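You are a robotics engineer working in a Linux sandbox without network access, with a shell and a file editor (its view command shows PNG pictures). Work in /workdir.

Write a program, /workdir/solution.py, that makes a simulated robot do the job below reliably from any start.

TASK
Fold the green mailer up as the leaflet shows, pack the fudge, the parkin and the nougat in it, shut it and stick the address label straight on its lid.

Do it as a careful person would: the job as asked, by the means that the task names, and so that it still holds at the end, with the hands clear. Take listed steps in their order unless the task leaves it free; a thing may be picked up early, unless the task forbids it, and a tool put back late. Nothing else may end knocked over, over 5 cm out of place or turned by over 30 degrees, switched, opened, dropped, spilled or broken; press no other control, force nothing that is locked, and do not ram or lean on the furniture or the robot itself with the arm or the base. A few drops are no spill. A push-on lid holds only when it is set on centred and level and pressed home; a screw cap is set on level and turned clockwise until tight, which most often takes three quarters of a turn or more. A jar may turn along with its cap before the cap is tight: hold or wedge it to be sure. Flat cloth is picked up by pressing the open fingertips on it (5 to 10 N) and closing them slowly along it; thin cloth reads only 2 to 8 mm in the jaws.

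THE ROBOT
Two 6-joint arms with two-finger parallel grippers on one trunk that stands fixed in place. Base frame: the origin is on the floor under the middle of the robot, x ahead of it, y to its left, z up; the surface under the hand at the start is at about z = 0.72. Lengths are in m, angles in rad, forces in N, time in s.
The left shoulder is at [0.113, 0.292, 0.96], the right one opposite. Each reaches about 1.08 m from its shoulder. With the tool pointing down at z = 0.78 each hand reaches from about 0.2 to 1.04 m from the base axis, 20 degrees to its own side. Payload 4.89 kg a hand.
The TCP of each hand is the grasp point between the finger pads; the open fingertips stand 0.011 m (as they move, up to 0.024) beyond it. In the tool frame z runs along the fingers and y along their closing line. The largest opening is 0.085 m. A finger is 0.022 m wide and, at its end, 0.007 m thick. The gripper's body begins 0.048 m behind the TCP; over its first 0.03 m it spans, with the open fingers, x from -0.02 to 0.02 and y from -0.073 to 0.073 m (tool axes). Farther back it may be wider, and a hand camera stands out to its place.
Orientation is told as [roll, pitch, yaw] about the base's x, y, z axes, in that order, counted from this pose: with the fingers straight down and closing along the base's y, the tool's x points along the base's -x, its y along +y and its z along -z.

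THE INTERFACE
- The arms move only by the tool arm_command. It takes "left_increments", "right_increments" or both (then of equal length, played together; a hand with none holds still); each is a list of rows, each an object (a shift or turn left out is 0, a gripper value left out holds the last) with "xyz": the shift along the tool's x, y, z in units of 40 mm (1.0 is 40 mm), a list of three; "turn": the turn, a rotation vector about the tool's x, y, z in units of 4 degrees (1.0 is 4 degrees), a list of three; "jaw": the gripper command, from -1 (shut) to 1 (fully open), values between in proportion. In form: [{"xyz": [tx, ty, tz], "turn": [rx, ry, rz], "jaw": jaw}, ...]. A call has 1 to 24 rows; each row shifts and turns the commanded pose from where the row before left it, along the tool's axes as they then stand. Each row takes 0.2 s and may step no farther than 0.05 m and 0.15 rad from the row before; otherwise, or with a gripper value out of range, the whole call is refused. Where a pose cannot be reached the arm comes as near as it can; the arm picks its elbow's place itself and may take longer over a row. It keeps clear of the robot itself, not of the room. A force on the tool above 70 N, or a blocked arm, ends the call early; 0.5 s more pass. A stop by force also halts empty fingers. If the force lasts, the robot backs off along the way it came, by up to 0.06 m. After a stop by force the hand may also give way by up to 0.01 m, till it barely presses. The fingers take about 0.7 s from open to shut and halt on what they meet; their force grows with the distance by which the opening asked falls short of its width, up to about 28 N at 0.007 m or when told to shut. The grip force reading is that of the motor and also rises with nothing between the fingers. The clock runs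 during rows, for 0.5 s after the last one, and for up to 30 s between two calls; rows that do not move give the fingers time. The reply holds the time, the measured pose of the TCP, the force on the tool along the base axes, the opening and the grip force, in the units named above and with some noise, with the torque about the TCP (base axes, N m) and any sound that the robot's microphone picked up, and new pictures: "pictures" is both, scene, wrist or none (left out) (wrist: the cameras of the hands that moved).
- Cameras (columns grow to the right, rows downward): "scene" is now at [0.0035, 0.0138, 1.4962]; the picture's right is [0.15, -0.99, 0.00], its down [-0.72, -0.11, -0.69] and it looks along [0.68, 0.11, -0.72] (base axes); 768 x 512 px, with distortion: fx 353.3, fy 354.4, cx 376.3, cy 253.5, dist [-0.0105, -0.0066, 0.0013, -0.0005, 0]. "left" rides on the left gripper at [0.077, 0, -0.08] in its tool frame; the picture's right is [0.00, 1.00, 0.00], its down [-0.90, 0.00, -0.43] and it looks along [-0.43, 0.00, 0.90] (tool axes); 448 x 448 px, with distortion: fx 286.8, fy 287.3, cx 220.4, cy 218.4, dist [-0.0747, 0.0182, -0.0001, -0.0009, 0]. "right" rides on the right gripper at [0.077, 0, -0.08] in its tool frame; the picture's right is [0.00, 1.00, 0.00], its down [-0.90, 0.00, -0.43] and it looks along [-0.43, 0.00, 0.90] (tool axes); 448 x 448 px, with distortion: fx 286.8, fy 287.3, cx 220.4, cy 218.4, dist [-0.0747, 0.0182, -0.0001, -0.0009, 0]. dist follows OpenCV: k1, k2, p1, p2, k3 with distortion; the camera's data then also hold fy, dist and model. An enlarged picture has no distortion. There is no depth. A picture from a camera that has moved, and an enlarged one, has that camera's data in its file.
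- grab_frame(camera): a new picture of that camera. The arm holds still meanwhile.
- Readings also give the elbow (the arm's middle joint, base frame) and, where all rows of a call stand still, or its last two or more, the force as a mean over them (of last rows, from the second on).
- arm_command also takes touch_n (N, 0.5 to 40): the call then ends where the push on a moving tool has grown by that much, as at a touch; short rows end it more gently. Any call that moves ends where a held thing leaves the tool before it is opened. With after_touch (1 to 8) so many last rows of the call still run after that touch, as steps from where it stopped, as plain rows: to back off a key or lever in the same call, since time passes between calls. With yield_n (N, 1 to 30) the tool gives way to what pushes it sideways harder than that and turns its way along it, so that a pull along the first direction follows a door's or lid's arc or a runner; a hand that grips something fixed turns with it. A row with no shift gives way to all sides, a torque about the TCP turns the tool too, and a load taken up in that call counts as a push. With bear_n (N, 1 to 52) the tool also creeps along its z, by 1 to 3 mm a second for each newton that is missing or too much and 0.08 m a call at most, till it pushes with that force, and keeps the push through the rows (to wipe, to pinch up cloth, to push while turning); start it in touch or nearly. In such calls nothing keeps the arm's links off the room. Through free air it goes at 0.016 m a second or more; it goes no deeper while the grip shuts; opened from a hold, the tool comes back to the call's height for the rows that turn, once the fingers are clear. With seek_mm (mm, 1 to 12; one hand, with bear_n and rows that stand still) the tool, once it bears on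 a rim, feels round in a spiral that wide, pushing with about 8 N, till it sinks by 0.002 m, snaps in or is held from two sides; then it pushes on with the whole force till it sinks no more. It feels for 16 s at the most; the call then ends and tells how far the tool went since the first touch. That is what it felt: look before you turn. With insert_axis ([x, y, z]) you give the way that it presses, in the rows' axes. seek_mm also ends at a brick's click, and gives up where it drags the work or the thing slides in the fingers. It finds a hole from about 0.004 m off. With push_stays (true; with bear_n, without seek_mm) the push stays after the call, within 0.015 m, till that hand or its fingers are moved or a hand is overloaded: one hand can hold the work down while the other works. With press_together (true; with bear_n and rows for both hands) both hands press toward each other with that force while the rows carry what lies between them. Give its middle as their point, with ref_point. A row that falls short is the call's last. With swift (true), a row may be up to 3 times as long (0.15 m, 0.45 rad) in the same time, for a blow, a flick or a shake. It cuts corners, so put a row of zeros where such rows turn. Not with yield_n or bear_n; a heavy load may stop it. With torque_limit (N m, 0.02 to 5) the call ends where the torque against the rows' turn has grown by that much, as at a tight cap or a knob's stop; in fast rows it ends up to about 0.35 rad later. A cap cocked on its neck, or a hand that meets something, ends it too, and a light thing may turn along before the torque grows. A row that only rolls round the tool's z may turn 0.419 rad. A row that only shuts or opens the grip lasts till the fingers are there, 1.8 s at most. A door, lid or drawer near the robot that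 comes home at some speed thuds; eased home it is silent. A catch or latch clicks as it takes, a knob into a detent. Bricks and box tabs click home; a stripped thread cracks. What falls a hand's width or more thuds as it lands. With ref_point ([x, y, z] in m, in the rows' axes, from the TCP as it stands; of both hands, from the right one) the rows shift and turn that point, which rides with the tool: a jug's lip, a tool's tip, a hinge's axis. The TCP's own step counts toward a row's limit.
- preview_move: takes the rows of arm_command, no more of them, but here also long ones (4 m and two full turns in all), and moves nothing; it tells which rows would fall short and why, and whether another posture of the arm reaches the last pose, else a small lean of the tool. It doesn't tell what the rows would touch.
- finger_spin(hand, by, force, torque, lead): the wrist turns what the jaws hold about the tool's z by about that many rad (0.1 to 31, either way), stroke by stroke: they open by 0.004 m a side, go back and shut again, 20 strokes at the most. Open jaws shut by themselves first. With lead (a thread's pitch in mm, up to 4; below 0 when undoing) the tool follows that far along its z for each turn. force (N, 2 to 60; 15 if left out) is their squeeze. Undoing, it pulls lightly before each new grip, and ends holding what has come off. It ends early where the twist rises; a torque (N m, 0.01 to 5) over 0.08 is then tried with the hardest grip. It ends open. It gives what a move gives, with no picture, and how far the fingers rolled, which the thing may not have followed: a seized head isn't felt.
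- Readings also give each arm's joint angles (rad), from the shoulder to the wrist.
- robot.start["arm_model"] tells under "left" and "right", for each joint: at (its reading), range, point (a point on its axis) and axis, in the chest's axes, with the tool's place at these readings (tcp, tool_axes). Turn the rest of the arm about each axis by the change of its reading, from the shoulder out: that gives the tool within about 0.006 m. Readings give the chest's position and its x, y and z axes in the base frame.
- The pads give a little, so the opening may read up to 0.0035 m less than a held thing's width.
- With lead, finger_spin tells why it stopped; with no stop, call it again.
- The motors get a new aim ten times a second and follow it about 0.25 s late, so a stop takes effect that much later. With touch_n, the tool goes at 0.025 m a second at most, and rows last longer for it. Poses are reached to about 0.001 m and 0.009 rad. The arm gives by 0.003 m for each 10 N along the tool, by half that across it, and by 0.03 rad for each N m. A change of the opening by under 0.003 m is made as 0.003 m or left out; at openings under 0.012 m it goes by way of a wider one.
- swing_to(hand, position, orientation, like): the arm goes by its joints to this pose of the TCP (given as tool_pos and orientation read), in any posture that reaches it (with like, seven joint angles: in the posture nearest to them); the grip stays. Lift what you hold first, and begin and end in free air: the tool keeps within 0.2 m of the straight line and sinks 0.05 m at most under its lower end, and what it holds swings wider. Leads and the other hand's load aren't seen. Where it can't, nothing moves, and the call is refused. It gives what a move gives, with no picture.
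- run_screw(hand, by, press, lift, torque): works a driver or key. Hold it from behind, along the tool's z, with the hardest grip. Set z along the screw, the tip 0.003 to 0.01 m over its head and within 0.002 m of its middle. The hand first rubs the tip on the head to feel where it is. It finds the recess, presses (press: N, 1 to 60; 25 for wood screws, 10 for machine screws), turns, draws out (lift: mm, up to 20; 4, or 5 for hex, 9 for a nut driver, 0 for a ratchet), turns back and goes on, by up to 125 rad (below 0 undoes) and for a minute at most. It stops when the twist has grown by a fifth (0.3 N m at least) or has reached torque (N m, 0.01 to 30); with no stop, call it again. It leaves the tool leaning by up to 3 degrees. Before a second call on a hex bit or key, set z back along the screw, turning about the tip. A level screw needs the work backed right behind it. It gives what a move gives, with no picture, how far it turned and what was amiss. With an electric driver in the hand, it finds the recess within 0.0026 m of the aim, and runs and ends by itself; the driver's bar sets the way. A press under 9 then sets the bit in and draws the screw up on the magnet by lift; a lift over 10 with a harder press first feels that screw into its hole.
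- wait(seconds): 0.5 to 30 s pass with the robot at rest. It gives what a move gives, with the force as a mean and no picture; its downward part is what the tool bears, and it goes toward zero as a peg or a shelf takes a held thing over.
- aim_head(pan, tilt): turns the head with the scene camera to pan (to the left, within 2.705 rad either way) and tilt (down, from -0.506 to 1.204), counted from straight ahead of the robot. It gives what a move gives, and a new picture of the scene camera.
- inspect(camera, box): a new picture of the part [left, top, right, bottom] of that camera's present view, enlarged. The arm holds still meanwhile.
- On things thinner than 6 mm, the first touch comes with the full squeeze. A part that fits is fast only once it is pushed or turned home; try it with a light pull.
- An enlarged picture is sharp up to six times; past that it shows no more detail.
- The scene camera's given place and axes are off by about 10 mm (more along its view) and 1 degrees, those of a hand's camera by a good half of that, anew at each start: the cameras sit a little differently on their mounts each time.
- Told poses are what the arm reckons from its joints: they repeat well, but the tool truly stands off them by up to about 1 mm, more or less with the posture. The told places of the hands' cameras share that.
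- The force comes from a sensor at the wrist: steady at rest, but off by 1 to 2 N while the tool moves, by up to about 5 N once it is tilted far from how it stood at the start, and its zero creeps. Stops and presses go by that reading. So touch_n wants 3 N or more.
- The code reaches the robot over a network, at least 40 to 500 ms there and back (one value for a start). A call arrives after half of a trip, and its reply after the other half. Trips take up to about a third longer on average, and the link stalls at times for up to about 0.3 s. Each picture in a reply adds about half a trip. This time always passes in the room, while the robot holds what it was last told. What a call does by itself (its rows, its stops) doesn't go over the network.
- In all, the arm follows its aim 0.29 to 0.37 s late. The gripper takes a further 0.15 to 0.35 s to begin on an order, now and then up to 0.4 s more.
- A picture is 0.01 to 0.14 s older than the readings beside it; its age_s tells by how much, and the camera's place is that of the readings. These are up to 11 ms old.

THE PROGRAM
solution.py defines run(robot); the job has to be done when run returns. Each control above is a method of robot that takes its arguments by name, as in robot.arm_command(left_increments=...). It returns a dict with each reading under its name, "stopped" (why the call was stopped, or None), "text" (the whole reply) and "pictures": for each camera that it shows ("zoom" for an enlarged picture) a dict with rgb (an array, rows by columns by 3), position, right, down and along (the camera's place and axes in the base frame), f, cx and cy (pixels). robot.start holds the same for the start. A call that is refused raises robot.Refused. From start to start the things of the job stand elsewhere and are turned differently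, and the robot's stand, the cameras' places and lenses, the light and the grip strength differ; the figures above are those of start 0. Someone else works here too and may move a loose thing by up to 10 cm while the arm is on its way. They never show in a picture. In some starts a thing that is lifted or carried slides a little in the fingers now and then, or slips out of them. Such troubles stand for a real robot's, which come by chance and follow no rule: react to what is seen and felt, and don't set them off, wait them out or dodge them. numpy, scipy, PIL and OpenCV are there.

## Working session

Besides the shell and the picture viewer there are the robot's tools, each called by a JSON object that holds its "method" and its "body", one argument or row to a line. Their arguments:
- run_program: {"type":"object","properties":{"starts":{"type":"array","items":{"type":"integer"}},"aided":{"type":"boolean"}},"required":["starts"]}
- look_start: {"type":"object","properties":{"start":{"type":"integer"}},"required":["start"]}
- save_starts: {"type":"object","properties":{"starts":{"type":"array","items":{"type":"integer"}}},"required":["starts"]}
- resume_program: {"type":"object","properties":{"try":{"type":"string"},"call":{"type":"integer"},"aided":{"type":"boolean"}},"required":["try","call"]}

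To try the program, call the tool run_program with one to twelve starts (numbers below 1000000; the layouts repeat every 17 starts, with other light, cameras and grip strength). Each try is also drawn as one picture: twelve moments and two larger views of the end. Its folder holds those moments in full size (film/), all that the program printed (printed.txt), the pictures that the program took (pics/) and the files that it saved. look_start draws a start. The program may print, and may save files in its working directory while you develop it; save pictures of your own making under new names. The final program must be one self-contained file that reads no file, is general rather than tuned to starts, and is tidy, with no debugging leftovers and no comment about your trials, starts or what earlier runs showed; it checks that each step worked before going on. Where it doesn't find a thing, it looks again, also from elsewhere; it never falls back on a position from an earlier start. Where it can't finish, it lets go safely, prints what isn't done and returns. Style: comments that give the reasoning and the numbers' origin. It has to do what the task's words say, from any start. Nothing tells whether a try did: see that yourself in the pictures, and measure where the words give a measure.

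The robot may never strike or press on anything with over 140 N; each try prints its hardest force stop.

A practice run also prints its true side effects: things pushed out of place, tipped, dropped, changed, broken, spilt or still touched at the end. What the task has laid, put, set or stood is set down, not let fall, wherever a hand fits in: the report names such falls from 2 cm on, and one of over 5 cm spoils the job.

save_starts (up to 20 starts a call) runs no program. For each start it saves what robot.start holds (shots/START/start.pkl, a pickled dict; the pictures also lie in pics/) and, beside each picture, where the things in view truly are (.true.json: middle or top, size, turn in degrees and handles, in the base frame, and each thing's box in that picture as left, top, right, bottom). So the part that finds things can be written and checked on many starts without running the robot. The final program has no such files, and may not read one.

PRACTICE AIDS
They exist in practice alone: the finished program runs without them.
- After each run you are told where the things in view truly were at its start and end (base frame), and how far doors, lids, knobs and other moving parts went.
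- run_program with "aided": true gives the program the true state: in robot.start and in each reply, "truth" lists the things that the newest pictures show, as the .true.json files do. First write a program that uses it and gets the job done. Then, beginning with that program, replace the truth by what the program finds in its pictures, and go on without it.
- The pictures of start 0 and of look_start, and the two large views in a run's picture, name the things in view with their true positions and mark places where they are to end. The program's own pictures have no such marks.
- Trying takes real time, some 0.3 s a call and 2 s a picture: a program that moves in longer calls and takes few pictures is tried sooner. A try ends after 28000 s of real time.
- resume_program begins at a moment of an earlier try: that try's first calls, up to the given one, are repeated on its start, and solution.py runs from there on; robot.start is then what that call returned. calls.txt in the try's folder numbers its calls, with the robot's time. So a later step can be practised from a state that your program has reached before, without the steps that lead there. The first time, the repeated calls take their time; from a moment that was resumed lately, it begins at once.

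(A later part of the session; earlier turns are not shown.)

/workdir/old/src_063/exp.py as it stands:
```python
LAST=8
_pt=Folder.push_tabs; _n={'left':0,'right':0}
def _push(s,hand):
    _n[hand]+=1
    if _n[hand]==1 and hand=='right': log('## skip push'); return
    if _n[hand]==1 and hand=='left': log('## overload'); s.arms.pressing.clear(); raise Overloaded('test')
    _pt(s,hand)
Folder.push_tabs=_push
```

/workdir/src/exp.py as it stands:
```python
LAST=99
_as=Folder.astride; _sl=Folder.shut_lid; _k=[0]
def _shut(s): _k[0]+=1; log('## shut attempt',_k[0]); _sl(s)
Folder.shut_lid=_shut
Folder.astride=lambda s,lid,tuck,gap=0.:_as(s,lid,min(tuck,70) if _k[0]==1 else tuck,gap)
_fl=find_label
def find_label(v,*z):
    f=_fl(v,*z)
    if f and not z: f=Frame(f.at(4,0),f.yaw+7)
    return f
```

View /workdir/runs/065_start19/film.png

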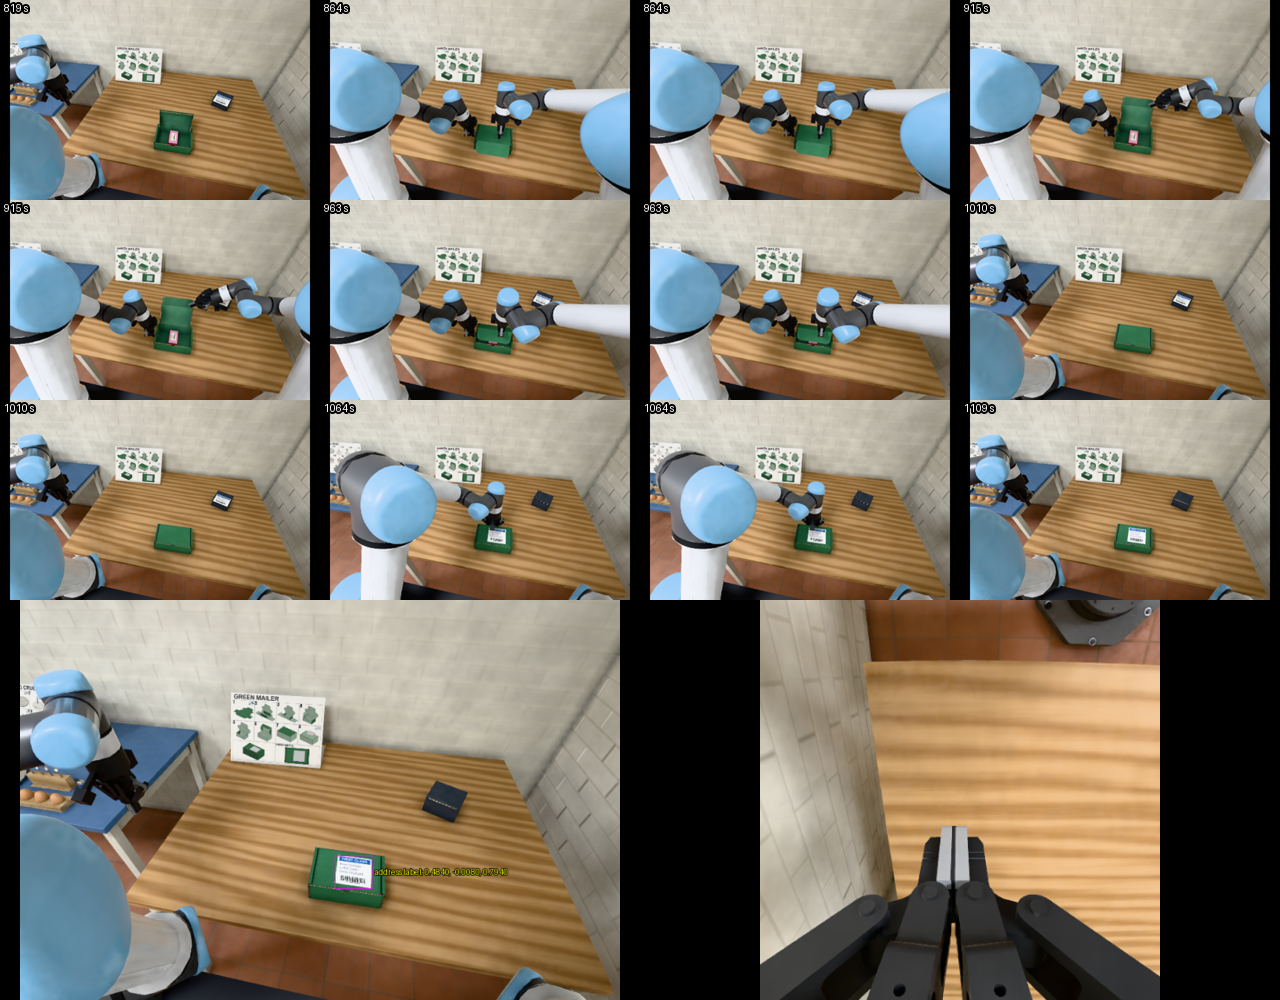

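```bash
cd /workdir && echo 'LAST=99' > src/exp.py && cp -r src old/src_065 && cat src/motion.py src/model.py
```

```text
"""Fold the green mailer, pack three sweets in it, shut it and label it.

The order is the leaflet's: front and back wall, ears, side walls, the sweets, wings
and tuck, lid, label.  The mailer is modelled as stiff panels on hinges.  Before each
step that model is fitted to a picture, and the hands' paths are worked out from it:
one hand pins the mailer while the other bends a flap.  After each step the program
looks again, and repeats the step if it did not work.
"""
from contextlib import suppress
from dataclasses import dataclass, replace
from functools import partial
from itertools import chain, product

import cv2
import numpy as np
from scipy import ndimage, optimize
from scipy.spatial.transform import Rotation

# ---------------------------------------------------------------------------
# Small geometry.  Lengths are in mm and angles in degrees throughout; they are
# converted only where the robot is read or commanded.
# ---------------------------------------------------------------------------

HANDS = ('left', 'right')
OTHER = {'left': 'right', 'right': 'left'}
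SIDE = {'left': -1, 'right': 1}     # sign of the mailer's x on that hand's side
UP = np.array([0., 0., 1.])
TOOL_DOWN = np.diag([-1., 1., -1.])  # tool axes at orientation [0, 0, 0]
OPEN = 85.                          # widest opening
FINGER = 7.                         # thickness of a fingertip


class Failed(Exception):
    """A step did not work and cannot be put right."""


class Missed(Exception):
    """Something was not where it was thought to be; look and try again."""


class Overloaded(Missed):
    """The robot stopped a move by force, which also ends any press."""


def vec(*values):
    return np.array(values, float)


def sin(angle):
    return np.sin(np.radians(angle))


def cos(angle):
    return np.cos(np.radians(angle))


def heading(v):
    return np.degrees(np.arctan2(v[1], v[0]))


def wrap(angle, period=360.):
    return (angle + period / 2) % period - period / 2


def unit(v):
    return v / np.linalg.norm(v)


def steps(first, last, step=6.):
    return np.linspace(first, last, int(np.ceil(abs(last - first) / step)) + 1)


def turn(rotation_vector):
    return Rotation.from_rotvec(np.radians(rotation_vector)).as_matrix()


def level(angle):
    """Level unit vector with this heading."""
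    return vec(cos(angle), sin(angle), 0)


def tip_depth(opening):
    """How far the fingertips stand beyond the TCP: they swing on 57 mm links,
    from 24 mm when shut to 11 mm when open."""
    return 24.2 - 53 * (1 - np.sqrt(1 - (opening / 114.3 - 0.08) ** 2))


@dataclass
class Frame:
    """Where a thing stands: a point and a turn about the vertical."""
    origin: np.ndarray
    yaw: float

    def way(self, x, y, z=0.):
        return turn(self.yaw * UP) @ vec(x, y, z)

    def at(self, x, y, z=0.):
        return self.origin + self.way(x, y, z)

    def to_world(self, points):
        return self.origin + np.asarray(points) @ turn(self.yaw * UP).T

    def to_local(self, points):
        return (np.asarray(points) - self.origin) @ turn(self.yaw * UP)


def gap_between(a, b):
    """How far two frames are apart, with their turn counted at a radius of 150 mm."""
    return np.linalg.norm(a.origin - b.origin) + 150 * abs(np.radians(wrap(a.yaw - b.yaw)))


@dataclass
class Pose:
    """A hand's pose.  The tool is first turned by yaw about the vertical, then
    leant by the level rotation vector lean.  Yaw is not wrapped, so that moving
    between two poses never takes the way through the wrist's end stop."""
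    tcp: np.ndarray
    yaw: float
    lean: np.ndarray
    opening: float

    @property
    def axes(self):
        return turn(self.lean) @ turn(self.yaw * UP) @ TOOL_DOWN

    @property
    def tip(self):
        return self.tcp + self.axes[:, 2] * tip_depth(self.opening)

    def shifted(self, by):
        return replace(self, tcp=self.tcp + by)

    def at_height(self, z):
        return self.shifted((z - self.tip[2]) * UP)

    def jaws(self, opening):
        return replace(self, opening=min(opening, OPEN))

    def turned(self, about, rotation_vector):
        rotation = turn(rotation_vector)
        pose = pose_of(about + rotation @ (self.tcp - about), rotation @ self.axes @ TOOL_DOWN, self.opening)
        return replace(pose, yaw=self.yaw + wrap(pose.yaw - self.yaw))

    def toward(self, other, part):
        return Pose(self.tcp + part * (other.tcp - self.tcp), self.yaw + part * (other.yaw - self.yaw),
                    self.lean + part * (other.lean - self.lean), other.opening)


def pose_of(tcp, rotation, opening):
    """The pose of a tool that is turned by this matrix from pointing straight down."""
    back = rotation[:, 2]
    lean = np.degrees(np.arctan2(np.hypot(*back[:2]), back[2])) * level(heading(back) + 90)
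    return Pose(tcp, heading(turn(-lean) @ rotation[:, 0]), lean, opening)


def tip_pose(tip, yaw, opening=0., lean=0., toward=0., corner=None):
    """Pose with the fingertips' middle at tip and the wrist leaning toward a
    heading.  With corner, a direction, it is the tips' foremost edge in that
    direction that lies at tip (a finger is 22 mm wide)."""
    pose = Pose(tip, yaw, lean * level(toward + 90), opening)
    axes = pose.axes
    offset = vec(0, 0, tip_depth(opening))
    if corner is not None:
        along = corner @ axes[:, :2]
        offset[:2] = np.sign(along) * (abs(along) > 0.1) * (11, opening / 2 + FINGER)
    return pose.shifted(-axes @ offset)


# ---------------------------------------------------------------------------
# The arms
# ---------------------------------------------------------------------------

def arm_points(hand, pose):
    """Shoulder, elbow, the three wrist joints and the TCP for this pose in the
    arm's usual posture, or None if it is out of reach.  The link lengths are the
    distances between the joints of the robot's arm model."""
    mirror = vec(1, SIDE[hand], 1)      # work it out for the right arm
    pan_axis = vec(60, -420, 960)
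    tcp, x, z = pose.tcp * mirror, pose.axes[:, 0] * mirror, pose.axes[:, 2] * mirror
    wrist3 = tcp - 242 * z
    out = wrist3 - pan_axis
    if np.hypot(*out[:2]) < 200:
        return None
    pan = heading(out) - np.degrees(np.arcsin(134 / np.hypot(*out[:2])))
    ahead, across = level(pan), level(pan + 90)
    link = unit(np.cross(z, across))
    wrist2 = wrist3 - 100 * link
    wrist1 = wrist2 - 127 * across
    reach = vec((wrist1 - pan_axis) @ ahead, wrist1[2] - pan_axis[2])
    span = np.linalg.norm(reach)
    # 425 + 392 mm is the straight arm; the last joint stops at 175 degrees.
    if not 150 < span < 805 or x @ link > cos(12):
        return None
    rise = heading(reach) + np.degrees(np.arccos((span ** 2 + 425 ** 2 - 392 ** 2) / (850 * span)))
    elbow = pan_axis + 425 * (cos(rise) * ahead + sin(rise) * UP) + 7 * across
    return np.array([pan_axis + 138 * across, elbow, wrist1, wrist2, wrist3, tcp]) * mirror


def reaches(hand, *poses):
    return all(arm_points(hand, pose) is not None for pose in poses)


def arm_balls(hand, pose):
    """Balls (x, y, z, radius) that cover forearm, wrist, gripper and camera."""
    _, elbow, wrist1, wrist2, wrist3, tcp = arm_points(hand, pose)
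    x, y, z = pose.axes.T
    half = pose.opening / 2
    links = [(elbow, wrist1, 60), (wrist1, wrist2, 62), (wrist2, wrist3, 62), (wrist3, tcp - 90 * z, 45),
             (tcp - 80 * z + 40 * x, tcp - 80 * z + 77 * x, 20)]
    for s in (-1, 1):
        links += [(pose.tip - 10 * z + s * (half + 3) * y, pose.tip - 40 * z + s * (half + 8) * y, 13),
                  (pose.tip - 50 * z + s * (half + 15) * y, tcp - 80 * z + s * 50 * y, 20)]
    return np.vstack([np.c_[np.linspace(a, b, 5), np.full(5, r)] for a, b, r in links])


def arm_gap(left, right):
    """Room between the two arms at these poses; negative if one can't be reached."""
    if not (reaches('left', left) and reaches('right', right)):
        return -1e3
    a, b = arm_balls('left', left), arm_balls('right', right)
    return (np.linalg.norm(a[:, None, :3] - b[:, :3], axis=2) - a[:, None, 3] - b[:, 3]).min()


def raised(hand, pose, height):
    """The pose with the fingertips raised to this height, or as far toward it as the arm reaches."""
    options = (pose.at_height(z) for z in np.arange(height, pose.tip[2], -10))
    return next((option for option in options if reaches(hand, option)), pose)


def wrist_middle(hand, point):
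    """The yaw at the middle of the wrist's range, for a hand that points down over this point."""
    out = point[:2] * vec(1, SIDE[hand]) - (60, -420)
    return SIDE[hand] * (heading(out) - np.degrees(np.arcsin(134 / max(np.hypot(*out), 200))))


def wrist_yaw(hand, point, yaw, period=360.):
    """Of the yaws equal to this one, that nearest the middle of the wrist's range."""
    middle = wrist_middle(hand, point)
    return middle + wrap(yaw - middle, period)


class Arms:
    """Turns absolute poses into the robot's incremental rows."""

    def __init__(self, robot):
        self.robot = robot
        self.reading = dict(robot.start)
        self.aim = {hand: self.measured(hand) for hand in HANDS}    # the commanded poses
        self.asked = dict.fromkeys(HANDS, OPEN)     # the last order to each hand's jaws
        self.pressing = set()
        self.clicks = 0

    def call(self, name, **arguments):
        reply = getattr(self.robot, name)(**arguments)
        self.reading.update(reply)
        self.clicks += reply['text'].count('click')
        return reply

    def measured(self, hand):
        pose = pose_of(1000 * np.array(self.reading[hand + '_tool_pos']),
                       Rotation.from_euler('xyz', self.reading[hand + '_orientation']).as_matrix(),
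                       float(np.clip(self.opening(hand), 0, OPEN)))
        return replace(pose, yaw=wrist_yaw(hand, pose.tcp - 242 * pose.axes[:, 2], pose.yaw))

    def opening(self, hand):
        return 1000 * self.reading[hand + '_opening']

    def force(self, hand):
        return np.array(self.reading[hand + '_wrist_force'])

    def holds(self, hand):
        return self.opening(hand) > self.asked[hand] + 1.5

    def told(self, words):
        return words in self.reading['text']

    def go(self, hand, *poses, **options):
        return self.move({hand: poses}, **options)

    def insist(self, hand, pose, **options):
        """Go on to the pose although card slides between the fingers, which the
        robot takes for a lost grip."""
        for _ in range(5):
            if not self.go(hand, pose, **options) or not self.told('the held thing left'):
                return

    def move(self, paths, step=45., swing=8., **options):
        """Lead each hand through its poses, in step with the other, in rows of at
        most step mm and swing degrees.  Returns whether the move was stopped."""
        rows = {hand: [self.aim[hand]] for hand in paths}
        for k in range(max(map(len, paths.values()))):
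            legs = {hand: (rows[hand][-1], path[min(k, len(path) - 1)]) for hand, path in paths.items()}
            count = max(self._rows_needed(a, b, step, swing) for a, b in legs.values())
            for hand, (a, b) in legs.items():
                rows[hand] += [a.toward(b, (i + 1) / count) for i in range(count)]
        for first in range(0, max(map(len, rows.values())) - 1, 24):
            part = {hand: poses[first:first + 25] for hand, poses in rows.items()}
            if self._play(part, options):
                return True
        return False

    @staticmethod
    def _rows_needed(a, b, step, swing):
        marks = Rotation.from_matrix([a.toward(b, t).axes for t in np.linspace(0, 1, 9)])
        angle = 8 * np.degrees((marks[:-1].inv() * marks[1:]).magnitude().max())
        return max(1, int(np.ceil(max(np.linalg.norm(b.tcp - a.tcp) / step, angle / swing) - 1e-6)))

    def _play(self, part, options):
        """One arm_command.  The robot keeps a hand's commanded pose from call to
        call, except that a hand without rows settles where it stands and a stop
        leaves the aim as far along the rows as the tool got."""
        increments = {}
        for hand, poses in part.items():
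            increments[hand + '_increments'] = [
                {'xyz': ((b.tcp - a.tcp) @ a.axes / 40).tolist(),
                 'turn': (np.degrees(Rotation.from_matrix(a.axes.T @ b.axes).as_rotvec()) / 4).tolist(),
                 **({'jaw': 2 * b.opening / OPEN - 1} if b.opening != a.opening else {})}
                for a, b in zip(poses, poses[1:])]
        stopped = self.call('arm_command', **increments, **options)['stopped']
        self.asked.update({hand: poses[-1].opening for hand, poses in part.items()})
        overloaded = self.told('the force on the tool passed its limit')
        self.pressing -= set(HANDS if overloaded else part)
        for hand in HANDS:
            now = self.measured(hand)
            if self.told(hand + ' hand out of reach'):
                self.aim[hand], stopped = replace(now, opening=part[hand][-1].opening), True
            elif hand in part and self.told('the commanded pose is now the measured one'):
                self.aim[hand] = now
            elif hand in part:
                self.aim[hand] = self._nearest(part[hand], now.tcp) if stopped else part[hand][-1]
            elif hand not in self.pressing:
                self.aim[hand] = replace(now, opening=self.aim[hand].opening)
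        if self.told('the arm was blocked'):
            raise Failed('an arm was blocked')
        if overloaded:
            raise Overloaded('a hand was overloaded')
        return bool(stopped)

    @staticmethod
    def _nearest(poses, point):
        options = []
        for a, b in zip(poses, poses[1:]):
            line = b.tcp - a.tcp
            options.append(a.toward(b, np.clip((point - a.tcp) @ line / (line @ line + 1e-9), 0, 1)))
        return min(options, key=lambda pose: np.linalg.norm(pose.tcp - point))

    def travel(self, targets, height):
        """Go to these poses by way of a safe height of the fingertips."""
        self.move({hand: (raised(hand, self.aim[hand], height), raised(hand, pose, height), pose)
                   for hand, pose in targets.items()})

    def feel(self, hand, way, force=3., step=2.):
        """Move by way until something is touched; returns whether it was."""
        return self.go(hand, self.aim[hand].shifted(way), step=step, touch_n=force)

    def jaws(self, hand, opening):
        self.go(hand, self.aim[hand].jaws(opening))

    def press(self, hand, force):
        """Come down on the work and go on pressing while the other hand works.
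        The push is built up straight down (the arm gives 1 mm for 2 N), since a
        leaning tool that creeps along its fingers would shove the work aside."""
        if not self.feel(hand, -16 * UP):
            return False
        self.go(hand, self.aim[hand].shifted(-force / 2 * UP))
        self.hold_down(hand, -self.force(hand) @ self.aim[hand].axes[:, 2])
        return True

    def hold_down(self, hand, force):
        self.go(hand, self.aim[hand], bear_n=float(np.clip(force, 1, 50)), push_stays=True)
        self.pressing.add(hand)

    def let_up(self, hand, by=20.):
        """End a press.  The commanded pose lies deep in the work by then; it is
        raised first, and taken from the readings again once the hand is free."""
        depth = max(0., (self.measured(hand).tcp - self.aim[hand].tcp)[2])
        self.insist(hand, self.aim[hand].shifted((depth + by) * UP))
        self.settle(hand)

    def settle(self, hand):
        """Take the commanded pose of a free hand from the readings: increments add up small errors."""
        now, aim = self.measured(hand), self.aim[hand]
        self.aim[hand] = replace(now, yaw=aim.yaw + wrap(now.yaw - aim.yaw), opening=aim.opening)


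# ---------------------------------------------------------------------------
# The mailer.  Its frame lies on the table under the middle of the base, with x
# to its right and y toward the lid.  The sizes are those of the flat blank.
# ---------------------------------------------------------------------------

TABLE = 720.
CARD = 2.6                  # thickness; the creases hinge half way through it
HALF_LENGTH, HALF_DEPTH = 103.2, 64.
WALL = 73.
LID, TUCK = 124.7, 66.3
MIDDLE = vec(0, 60, 0)      # of the smallest circle round the blank
SQUARE = -90.               # the mailer's yaw with its front toward the robot


def _panels():
    """name: (the panel it hangs on, its outline).  An outline begins at one end of
    the crease and ends at the other, and runs counter-clockwise."""
    def whole(half):
        return half + [(-x, y) for x, y in half[::-1]]

    panels = {
        'base': (None, whole([(103.2, -64), (103.2, 64)])),
        'front': ('base', whole([(-100, -64), (-100, -136.8), (-12, -136.8), (-7, -128.5)])),
        'back': ('base', whole([(100, 64), (100, 137)])),
        'lid': ('back', whole([(92, 137), (92, 261.7)])),
        'tuck': ('lid', whole([(87, 261.7), (87, 310), (82, 322), (69, 328.3)]))}
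    on_the_right = {
        'outer': ('base', [(103.2, -64), (176.3, -64), (176.3, 64), (103.2, 64)]),
        'top': ('outer', [(176.3, -61), (183, -61), (183, 61), (176.3, 61)]),
        'inner': ('top', [(183, -60.7), (255.2, -57.8), (255.2, 57.8), (183, 60.7)]),
        'front ear': ('front', [(100, -135), (135, -132.3), (160, -120), (160, -66.5), (100, -66.5)]),
        'back ear': ('back', [(100, 66.5), (160, 66.5), (160, 120), (135, 132.3), (100, 135)]),
        'wing': ('lid', [(92, 140), (109, 143.7), (128, 156.5), (156, 191.5), (156, 232.3), (92, 255)])}
    for name, (parent, outline) in on_the_right.items():
        for side in HANDS:
            points = [(SIDE[side] * x, y) for x, y in outline][::SIDE[side]]
            panels[f'{side} {name}'] = (f'{side} {parent}' if parent in on_the_right else parent, points)
    return {name: (parent, np.c_[outline, np.zeros(len(outline))]) for name, (parent, outline) in panels.items()}


PANELS = _panels()


def panel_frames(folds):
    """name: the rotation and shift that take a panel from the flat blank (z from the
    card's middle) to its place in the mailer, with the creases folded by these angles."""
    frames = {}
    for name, (parent, outline) in PANELS.items():
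        rotation, shift = frames.get(parent, (np.eye(3), CARD / 2 * UP))
        if folds.get(name):
            fold = turn(folds[name] * unit(outline[0] - outline[-1]))
            rotation, shift = rotation @ fold, shift + rotation @ (outline[0] - fold @ outline[0])
        frames[name] = rotation, shift
    return frames


def placed(name, folds, points):
    rotation, shift = panel_frames(folds)[name]
    return points @ rotation.T + shift


def mailer_points(folds):
    """The corners of all panels."""
    return np.vstack([PANELS[name][1] @ rotation.T + shift for name, (rotation, shift) in panel_frames(folds).items()])
```

```bash
cd /workdir && cat src/vision.py src/things.py
```

```text
# ---------------------------------------------------------------------------
# Pictures
# ---------------------------------------------------------------------------

class View:
    """One picture without distortion, its camera's place, and its colours.

    Colours are told as log(R/G) and log(B/G) less those of the table's wood in the
    same picture, which cancels the light and the camera's cast.  On that scale white
    lies at (-0.25, 0.45), the card at (-0.8, 0.2), the parkin at (0.9, 0.1), the nougat
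    at (0.1, 0.55) and the fudge at (-0.1, -0.9)."""

    def __init__(self, picture, camera, error, wood=None):
        self.camera, self.error = camera, error
        self.told = 1000 * np.array(picture['position']), np.array([picture[k] for k in ('right', 'down', 'along')])
        self.focus, self.centre = picture['f'], vec(picture['cx'], picture['cy'])
        rgb = picture['rgb']
        if 'dist' in picture:
            lens, plain = (np.array([[self.focus, 0, picture['cx']], [0, fy, picture['cy']], [0, 0, 1]])
                           for fy in (picture['fy'], self.focus))
            rgb = cv2.undistort(rgb, lens, np.array(picture['dist']), None, plain)
        self.size = vec(*rgb.shape[1::-1])
        red, green, blue = cv2.split(np.log(cv2.GaussianBlur(rgb.astype(np.float32), (0, 0), 0.6) + 8))
        colours = np.dstack([red - green, blue - green, green])
        table = self.sample(colours, self.project(TABLE_GRID))
        table = table[(table[:, 0] - table[:, 1] > 0.4) & (table[:, 0] > 0.1) & (table[:, 2] > 4)]
        self.wood = np.median(table, axis=0) if len(table) > 60 or wood is None else wood
        self.red, self.blue, self.light = cv2.split(colours - self.wood)
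        # 0 on the wood, 1 on the card
        self.green = np.clip(np.minimum(-self.red / 0.7, (0.55 - self.blue) / 0.22), 0, 1)
        other = (self.green < 0.6) & ((self.blue > 0.3) | (self.light < -1.3))
        other = cv2.morphologyEx(other.astype(np.uint8), cv2.MORPH_OPEN, np.ones((7, 7), np.uint8))
        self.screened = cv2.dilate(other, np.ones((9, 9), np.uint8)).astype(np.float32)   # by an arm, say

    def place(self, error=None):
        """The camera's position and axes, put right by its error on the mount: a
        shift and a turn in its own axes."""
        error = self.error if error is None else error
        position, axes = self.told
        return position + error[:3] @ axes, turn(error[3:]) @ axes

    def project(self, points, error=None):
        position, axes = self.place(error)
        seen = (points - position) @ axes.T
        return self.centre + self.focus * seen[..., :2] / np.maximum(seen[..., 2:], 1)

    def on_level(self, pixels, z):
        position, axes = self.place()
        rays = np.c_[(pixels - self.centre) / self.focus, np.ones(len(pixels))] @ axes
        return position + rays * (z - position[2]) / np.minimum(rays[:, 2:], -1e-3)

    def inside(self, pixels, margin=0):
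        return ((pixels >= margin) & (pixels <= self.size - 1 - margin)).all(-1)

    @staticmethod
    def sample(image, pixels):
        flat = np.clip(pixels, -9, 9999).reshape(1, -1, 2).astype(np.float32)
        parts = [cv2.remap(image, flat[:, i:i + 30000], None, cv2.INTER_LINEAR) for i in range(0, flat.shape[1], 30000)]
        return np.concatenate(parts, 1).reshape(pixels.shape[:-1] + image.shape[2:])


# The part of the table that the hands reach.
TABLE_GRID = np.array([(x, y, TABLE) for x in range(350, 1000, 10) for y in range(-600, 600, 10)])


def _blank_map():
    """The number of the panel (from 1) at each mm of the flat blank."""
    image = np.zeros((700, 700), np.uint8)
    for number, (_, outline) in enumerate(PANELS.values(), 1):
        cv2.fillPoly(image, [np.int32(16 * (outline[:, :2] + 350))], number, shift=4)
    return image


BLANK_MAP = _blank_map()


def panel_at(points):
    column, row = np.moveaxis(np.clip(np.round(points[..., :2]) + 350, 0, 699).astype(int), -1, 0)
    return BLANK_MAP[row, column] - 1.


def _rim():
    """Points every 6 mm round each panel: the panel's number, the point, the way
    outward, and whether the card is cut there (or only creased)."""
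    found = []
    for number, (_, outline) in enumerate(PANELS.values()):
        for a, b in zip(outline, np.roll(outline, -1, 0)):
            count = int(np.linalg.norm(b - a) / 6)
            found += [(number, a + (i + 0.5) / count * (b - a), np.cross(unit(b - a), UP)) for i in range(count)]
    number, point, outward = map(np.array, zip(*found))
    return number, point, outward, panel_at(point + 1.4 * outward) < 0


RIM_PANEL, RIM, RIM_OUT, RIM_CUT = _rim()


def folded(folds, panel, points):
    """Where these points of the blank, on the panels so numbered, lie in the mailer."""
    rotations, shifts = map(np.array, zip(*panel_frames(folds).values()))
    return np.einsum('nij,nj->ni', rotations[panel], points) + shifts[panel]


def clearance(hand, pose, box, folds):
    """Room between an arm and what stands up of the mailer; negative if the pose can't be reached."""
    if not reaches(hand, pose):
        return -1e3
    rim, balls = folded(folds, RIM_PANEL, RIM), arm_balls(hand, pose)
    rim = box.to_world(rim[rim[:, 2] > 10])
    return (np.linalg.norm(rim[:, None] - balls[:, :3], axis=2) - balls[:, 3]).min(initial=1e3)


class Outline:
    """The points of the mailer's rim at which a picture should turn from green to
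    something else: its silhouette, and the cut edges, which show the brown core."""

    def __init__(self, view, box, folds):
        self.view = view
        rotations, shifts = map(np.array, zip(*panel_frames(folds).values()))
        eye = box.to_local(view.place()[0])

        def turned(vectors):
            return np.einsum('nij,nj->ni', rotations[RIM_PANEL], vectors)

        def hits(points):
            """How far toward each point its ray meets each panel; inf if it does not."""
            start = np.einsum('kij,ki->kj', rotations, eye - shifts)[:, None]
            ray = (points - eye) @ rotations
            part = -start[..., 2] / np.where(ray[..., 2], ray[..., 2], 1e-9)
            met = panel_at(start + part[..., None] * ray) == np.arange(len(PANELS))[:, None]
            return np.where(met & (part > 0), part, np.inf)

        normal, outward = rotations[RIM_PANEL, :, 2], turned(RIM_OUT)
        sight = eye - turned(RIM) - shifts[RIM_PANEL]
        distance = np.linalg.norm(sight, axis=1)
        sight /= distance[:, None]
        facing = (normal * sight).sum(1)
        flat = RIM + CARD / 2 * (np.outer(np.sign(facing), UP) + RIM_OUT * ~RIM_CUT[:, None] / 2)   # creases bulge
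        points = turned(flat) + shifts[RIM_PANEL]
        across = np.cross(np.cross(normal, outward), sight) * np.sign(facing)[:, None]
        across /= np.linalg.norm(across, axis=1, keepdims=True)
        hidden = hits(points - 2 * across).min(0) < 1 - (2 + 4 / np.maximum(abs(facing), 0.3)) / distance
        walled_in = ['ear' in name and folds.get(name.split()[0] + ' inner', 0) > 45 for name in PANELS]
        hidden |= np.array(walled_in)[RIM_PANEL]
        cut = RIM_CUT * CARD * (outward * sight).sum(1) * view.focus / distance > 1.5
        bare = np.isinf(hits(points + 2.5 * across).min(0)) & np.isinf(hits(points + 6 * across).min(0))
        pixels = view.project(box.to_world(points))
        keep = (~hidden & (cut | bare) & (abs(facing) > 0.08) & view.inside(pixels, 6)
                & (view.sample(view.screened, pixels) == 0))
        self.panel, self.flat, self.pixels = RIM_PANEL[keep], flat[keep], pixels[keep]
        normals = view.project(box.to_world(points + across))[keep] - self.pixels
        self.normals = normals / np.linalg.norm(normals, axis=1, keepdims=True)
        self.scale = view.focus / distance[keep]    # pixels to the mm

    def search(self, reach):
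        """Look up to reach mm across the outline for the steepest drop of green;
        keeps how many pixels off it lies and how clear it is (0 to 1)."""
        reach = max(2., reach * np.median(self.scale))
        offsets = np.arange(-reach - 1.5, reach + 1.6, 0.5)
        across = self.pixels[:, None] + offsets[:, None] * self.normals[:, None]
        along = self.normals[:, None, ::-1] * (1, -1)
        profile = np.mean([self.view.sample(self.view.green, across + k * along) for k in (-3, -1, 1, 3)], axis=0)
        drop = profile[:, :-4] - profile[:, 4:]
        best = np.argmax((drop * (1 - 0.5 * (offsets[2:-2] / (reach + 1)) ** 2))[:, 1:-1], axis=1) + 1
        before, peak, after = (drop[np.arange(len(best)), best + k] for k in (-1, 0, 1))
        self.off = offsets[best + 2] + np.clip(0.25 * (after - before) / np.maximum(2 * peak - before - after, 1e-3), -0.5, 0.5)
        self.clear = np.clip((peak - 0.08) / 0.2, 0, 1)
        return self

    def misfit(self, box, folds, error):
        """How many pixels the edges that were found lie off those of this state."""
        points = box.to_world(folded(folds, self.panel, self.flat))
        return ((self.view.project(points, error) - self.pixels) * self.normals).sum(1) - self.off

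    def matched(self, reach=3.):
        """For each point, how well (0 to 1) an edge is seen within reach of it."""
        if not len(self.panel):
            return np.zeros(0)
        self.search(reach)
        return self.clear * (abs(self.off) < np.maximum(1.9, reach * self.scale))

    def agreement(self, reach=3.):
        """The part of the outline that the picture bears out."""
        return self.matched(reach).sum() / max(len(self.panel), 30)


def fit_mailer(views, box, folds, free=(), reaches=(12, 8, 5, 3, 2, 2), apart=None):
    """Move the mailer's model, with the folds named in free, until its outline lies on
    the edges in the views; they are sought within each of the reaches (mm) in turn.
    With apart, where each view alone puts the mailer, the cameras' errors are fitted too."""
    cameras = sorted({view.camera for view in views}) if apart else []
    errors = {view.camera: view.error for view in views}
    first = np.concatenate([box.origin[:2], [box.yaw], [folds.get(name, 0) for name in free], np.zeros(6 * len(cameras))])
    # What is not seen stays near where it was thought to be; the cameras' figures are the robot's.
    spread = np.concatenate([(20, 20, 5), np.full(len(free), 3.)] + [(10, 10, 10, 1, 1, 1)] * len(cameras))

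    def state(values):
        found = dict(zip(cameras, values[3 + len(free):].reshape(-1, 6)))
        return (Frame(vec(*values[:2], TABLE), values[2]), {**folds, **dict(zip(free, values[3:]))}, {**errors, **found})

    def misfit(values):
        box, folds, errors = state(values)
        return np.concatenate([outline.misfit(box, folds, errors[outline.view.camera]) for outline in outlines])

    values = first
    for reach in reaches:
        box, folds, _ = state(values)
        outlines = [Outline(view, own, folds) for view, own in zip(views, apart or [box] * len(views))]
        outlines = [outline.search(reach) for outline in outlines if len(outline.panel)]
        if not outlines:
            break
        clear = np.concatenate([outline.clear for outline in outlines])
        tolerance = np.concatenate([np.maximum(0.6, (30 if apart else reach / 3) * outline.scale) for outline in outlines])
        now = misfit(values)
        slopes = np.array([misfit(values + 0.05 * row) - now for row in np.eye(len(values))]).T / 0.05
        step = np.zeros(len(values))
        for _ in range(4):      # Gauss-Newton with Cauchy weights
            weighted = slopes.T * clear / (1 + ((now + slopes @ step) / tolerance) ** 2)
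            step = -np.linalg.solve(weighted @ slopes + np.diag(spread ** -2.), weighted @ now + (values - first) / spread ** 2)
        values, apart = values + step, None
        for view in views:
            view.error = state(values)[2][view.camera]
    return state(values)[:2]


def silhouette(view, box, folds):
    """The pixels that the mailer covers, at a quarter of the picture's size."""
    canvas = np.zeros(view.green[::4, ::4].shape, np.uint8)
    for name, (rotation, shift) in panel_frames(folds).items():
        pixels = view.project(box.to_world(PANELS[name][1] @ rotation.T + shift))
        cv2.fillPoly(canvas, [np.int32(4 * np.clip(pixels, -4e3, 4e3))], 1, shift=4)
    return canvas > 0


def largest(mask):
    count, labels, stats, _ = cv2.connectedComponentsWithStats(mask.astype(np.uint8))
    return labels == (1 + np.argmax(stats[1:, cv2.CC_STAT_AREA]) if count > 1 else -1)


def pixels_of(mask):
    return np.argwhere(mask)[:, ::-1].astype(float)


def best_fold(view, box, folds, name):
    """The angle of this crease at which most edges are seen and fewest are missed."""
    def score(angle):
        return (Outline(view, box, {**folds, name: angle}).matched() - 0.5).sum() + 4 * (angle == folds[name])
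    return max([folds[name], *range(0, 115, 3)], key=score)


def coverage(view):
    """A function that tells how much green, less how much table, a state of the mailer covers."""
    gain = np.where(view.green > 0.5, 1, view.screened - 1)[::4, ::4]
    return lambda box, folds: gain[silhouette(view, box, folds)].sum()


def cover_mailer(view, folds, guesses):
    """Of the places near these guesses, that where the mailer covers the green best."""
    covered = coverage(view)

    def frame(values):
        return Frame(vec(*values[:2], TABLE), values[2])

    def cost(values):
        return -covered(frame(values), folds)
    simplex = np.vstack([np.zeros(3), np.diag((25, 25, 6))])
    fits = [optimize.minimize(cost, first, method='Nelder-Mead', options={'initial_simplex': first + simplex, 'xatol': 0.7, 'fatol': 99})
            for first in sorted((vec(*box.origin[:2], box.yaw) for box in guesses), key=cost)[:3]]
    return frame(min(fits, key=lambda fit: fit.fun).x)


def search_mailer(view, folds, yaws=range(-180, 180, 10)):
    """Where the mailer roughly stands: on the largest patch of green (the leaflet's
    drawings are smaller), turned so that it covers it best.  None if there is no green."""
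    patch = largest(ndimage.binary_closing(view.green > 0.5, iterations=2))[::4, ::4]
    if patch.sum() < 20:
        return None

    def middle(mask):
        return view.on_level(4 * pixels_of(mask), TABLE).mean(0) if mask.any() else spot

    def centred(yaw):
        box = Frame(spot, yaw)
        for _ in range(3):
            box = Frame(box.origin + 0.85 * (spot - middle(silhouette(view, box, folds))), yaw)
        return box
    spot = middle(patch)
    return cover_mailer(view, folds, map(centred, yaws))


# ---------------------------------------------------------------------------
# The sweets, the label and the free table
# ---------------------------------------------------------------------------

SWEETS = {'fudge': (95., 52.), 'parkin': (88., 55.), 'nougat': (85., 48.)}     # length and width
SWEET_HEIGHT = 16.
LABEL = (100., 92.)         # x along its print; y from the barcode, which overhangs the feeder, to the blue band
FEEDER_TOP = TABLE + 75


def block(length, width, *heights):
    return np.array([(x * length / 2, y * width / 2, z) for z in heights for x, y in ((1, 1), (-1, 1), (-1, -1), (1, -1))])


def fit_blocks(view, mask, corners, z):
    """Fit a block that stands at height z to each patch of the mask that has about its
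    size.  Its picture is convex, so it is compared by how far it extends in each of 24
    directions.  Yields the mean misfit in mm and the frame."""
    ways = np.array([level(angle)[:2] for angle in range(0, 360, 15)]).T
    count, labels, stats, centres = cv2.connectedComponentsWithStats(mask.astype(np.uint8))
    for number in 1 + np.nonzero(stats[1:, cv2.CC_STAT_AREA] > 40)[0]:
        middle = view.on_level(centres[number][None], z + corners[:, 2].mean())[0]
        scale = view.focus / np.linalg.norm(middle - view.place()[0])
        if not 0.6 < np.hypot(*stats[number, 2:4]) / scale / np.ptp(corners[:, 0]) < 3:
            continue
        extent = (pixels_of(labels == number) @ ways).max(0) + 0.3

        def misfit(values):
            return ((view.project(Frame(vec(*values[:2], z), values[2]).to_world(corners)) @ ways).max(0) - extent) / scale
        best = min((optimize.least_squares(misfit, (*middle[:2], yaw), loss='soft_l1', max_nfev=20) for yaw in (0, 45, 90, 135)),
                   key=lambda fit: fit.cost)
        yield abs(best.fun).mean(), Frame(vec(*best.x[:2], z), best.x[2])


def without_specks(mask):
    square = np.ones((3, 3), np.uint8)
    return cv2.morphologyEx(cv2.morphologyEx(mask.astype(np.uint8), cv2.MORPH_CLOSE, square), cv2.MORPH_OPEN, square) > 0


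def wrapper_mask(view, name):
    """Thresholds about half way from the wood to each wrapper's colour.  Glare moves
    colours toward white, so the fudge is told from the wood by its hue about white."""
    red, blue = view.red, view.blue
    mask = {'fudge': (blue < 0.03) & (red > -0.33) & (red + 0.25 < 0.27 * (0.45 - blue)) & (view.light > -0.9),
            'parkin': red > 0.42,
            'nougat': (blue > 0.3) & (red + 0.5 * blue > 0.17) & (red < 0.35) & (view.light > -0.9)}[name]
    return without_specks(mask)


def label_mask(view):
    return (view.light > -0.15) & (view.blue > 0.22) & (view.red < -0.08) & (view.red > -0.55)


def patches(view, mask, z):
    """The places, at height z, of the mask's largest patches that are within the hands' range."""
    count, _, stats, centres = cv2.connectedComponentsWithStats(mask.astype(np.uint8))
    order = [number for number in 1 + np.argsort(-stats[1:, cv2.CC_STAT_AREA]) if 25 < stats[number, cv2.CC_STAT_AREA]]
    places = view.on_level(centres[order], z)
    sizes = np.sqrt(stats[order, cv2.CC_STAT_AREA]) * np.linalg.norm(places - view.place()[0], axis=1) / view.focus
    return places[(abs(places[:, :2] - (680, 0)) < (400, 720)).all(1) & (sizes < 110)][:4]


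def find_sweet(view, name, z=TABLE):
    fits = list(fit_blocks(view, wrapper_mask(view, name), block(*SWEETS[name], 0, SWEET_HEIGHT), z))
    misfit, frame = min(fits, key=lambda fit: fit[0], default=(99, None))
    return frame if misfit < 2.5 else None


def find_label(view, z=FEEDER_TOP):
    """The label is the white patch of its size with a blue band 36 mm from its middle."""
    band = np.array([(x, 36, 0) for x in range(-42, 43, 2)])

    def blueness(frame):
        return view.sample(view.blue - view.red, view.project(frame.to_world(band))).mean()
    for misfit, frame in sorted(fit_blocks(view, label_mask(view), block(*LABEL, 0), z), key=lambda fit: fit[0]):
        other, label = sorted((Frame(frame.origin, wrap(frame.yaw + half)) for half in (0, 180)), key=blueness)
        if misfit < 2.5 and blueness(label) > blueness(other) + 0.25:
            return label
    return None


def hanging_label(view, place):
    """Where a label that hangs with its far edge on the lid, near this place, will come
    to lie.  The hand hides part of it, but not its blue band, which is 89 mm long."""
    blue = view.on_level(pixels_of(without_specks((view.blue > 0.8) & (view.red < -0.7))), place.origin[2] + 4)
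    blue = place.to_local(blue[np.linalg.norm(blue - place.at(0, 33), axis=1) < 75])
    middle, sides, angle = cv2.minAreaRect(np.float32(blue[:, :2]))
    if abs(max(sides) - 89) > 5 or min(sides) > 18:
        return None
    band = Frame(place.at(*middle), place.yaw + wrap(angle, 90) - 1)
    return Frame(band.at(0, -33.3), band.yaw)


def sweet_points(sweet, name):
    """Points all over a sweet's underside."""
    return sweet.to_world(list(product(*[np.linspace(-size / 2, size / 2, 7) for size in SWEETS[name]], [0])))


class Room:
    """The table from above in cells of 5 mm: how far each is from the nearest thing.
    The sweets that are given count as loose, and have a map of their own."""
    X, Y = np.meshgrid(np.arange(100, 1300, 5.), np.arange(-900, 900, 5.), indexing='ij')
    CELLS = np.dstack([X, Y, np.full_like(X, TABLE)])

    def __init__(self, view, box, sweets=()):
        pixels = view.project(self.CELLS)
        red, blue, light, green = (view.sample(image, pixels) for image in (view.red, view.blue, view.light, view.green))
        wood = view.inside(pixels) & (abs(red + 0.2 * blue) < 0.11) & (blue < 0.27) & (light > -1.2) & (green < 0.5)
        loose = np.zeros_like(wood)
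        for sweet in sweets:    # 55 mm to its corners, and its top hides 20 mm more of the table
            loose |= (np.linalg.norm(self.CELLS - sweet.origin, axis=2) < 80) & (green < 0.5) & ~wood
        blank = self.to_blank([box]) <= 10
        flat = ~without_specks(~wood & (green < 0.5) & ~blank & ~loose)
        self.front = self.X[np.argmax(flat[:, abs(self.Y[0]) < 250].mean(1) > 0.8), 0]    # the table's near edge
        # The mailer may overhang the near edge, but not as far as the robot's trunk.
        self.to_things = self.distances(~(flat | (self.X < self.front + 20)) | (self.X < 185))
        self.to_anything = self.distances(without_specks(~wood & ~loose))
        self.to_sweets = self.distances(without_specks(loose))

    @staticmethod
    def distances(taken):
        return 5 * ndimage.distance_transform_edt(~taken) if taken.any() else np.full(taken.shape, 1e3)

    def to_blank(self, frames):
        """The distances from all that the flat blank covers at these frames."""
        return self.distances(np.any([panel_at(frame.to_local(self.CELLS)) >= 0 for frame in frames], axis=0))

    def at(self, points, distances):
        cells = np.round((points[..., :2] - (self.X[0, 0], self.Y[0, 0])) / 5).astype(int)
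        row, column = np.moveaxis(np.clip(cells, 0, np.array(self.X.shape) - 1), -1, 0)
        return distances[row, column]

    def free_shift(self, outline, aim, distances):
        """A straight shift of 120 mm, about the way of aim, on which this outline meets nothing."""
        def merit(angle):
            return min(*[self.at(outline + far * level(heading(aim) + angle), distances).min() for far in range(20, 121, 10)], 15) - abs(angle) / 10
        return 120 * level(heading(aim) + max(range(-70, 71, 10), key=merit))

    def ways(self, start, goal):
        """Ways to slide the blank from one frame to another, the roomiest first.
        A way has one stop and shares the turn among its legs."""
        first, change = vec(*start.at(*MIDDLE)[:2], start.yaw), wrap(goal.yaw - start.yaw)
        knots = np.array([
            [first, (x, y, start.yaw + before * total), (x, y, start.yaw + after * total), (*goal.at(*MIDDLE)[:2], start.yaw + total)]
            for x in np.arange(max(400, self.front + 130), 740, 40) for y in range(-200, 300, 40)
            for before, after in ((0, 0), (0, 0.5), (0, 1), (0.25, 0.75), (0.5, 0.5), (0.5, 1), (1, 1))
            for total in (change, change - np.copysign(360, change)) if abs(total) < 230])
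        places = knots[:, :-1, None] + np.linspace(0, 1, 21)[1:, None] * np.diff(knots, axis=1)[:, :, None]
        x, y = (RIM[RIM_CUT][::4] - MIDDLE).T[:2]
        px, py, yaw = np.moveaxis(places.reshape(len(knots), -1, 3, 1), 2, 0)
        rim = np.stack([px + cos(yaw) * x - sin(yaw) * y, py + sin(yaw) * x + cos(yaw) * y], -1)
        room, spare = (self.at(rim, distances).min(-1) for distances in (self.to_things, self.to_sweets))
        length = np.linalg.norm(np.diff(knots, axis=1) * (1, 1, 3), axis=2).sum(1)
        # Near its start the blank has only the room that it was given.
        merit = (np.minimum(room[:, 4:].min(1), 30) + np.minimum(room.min(1), 10) + 0.3 * np.minimum(room, 35).mean(1)
                 + 0.3 * np.minimum(spare.min(1), 30) + 0.2 * np.minimum(spare, 30).mean(1) - length / 100)
        for best in np.argsort(-merit)[:400]:
            yield [Frame(Frame(vec(x, y, TABLE), yaw).at(*-MIDDLE), yaw) for x, y, yaw in places[best, :, 1::2].reshape(-1, 3)]


class Eyes:
    """Takes pictures and keeps what is known of each camera."""

    def __init__(self, arms):
        self.arms = arms
        self.errors = {camera: np.zeros(6) for camera in ('scene', *HANDS)}
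        self.woods = {}
        start = arms.reading['pictures']
        self.scene = self.view(start['scene'], 'scene')

    def view(self, picture, camera):
        view = View(picture, camera, self.errors[camera], self.woods.get(camera))
        self.woods[camera] = view.wood
        return view

    def grab(self, camera):
        return self.view(self.arms.call('grab_frame', camera=camera)['pictures'][camera], camera)

    def zoom(self, points, margin=40.):
        """An enlarged picture of the scene camera that holds these points."""
        pixels = self.scene.project(np.vstack([points + margin * way for way in np.vstack([np.eye(3), -np.eye(3)])]))
        size = self.scene.size
        half = size * np.clip((np.ptp(pixels, axis=0) / size).max(), 0.17, 1) / 2
        middle = np.clip((pixels.min(0) + pixels.max(0)) / 2, half, size - half)
        box = [int(round(value)) for value in (*(middle - half), *(middle + half))]
        return self.view(self.arms.call('inspect', camera='scene', box=box)['pictures']['zoom'], 'scene')
```

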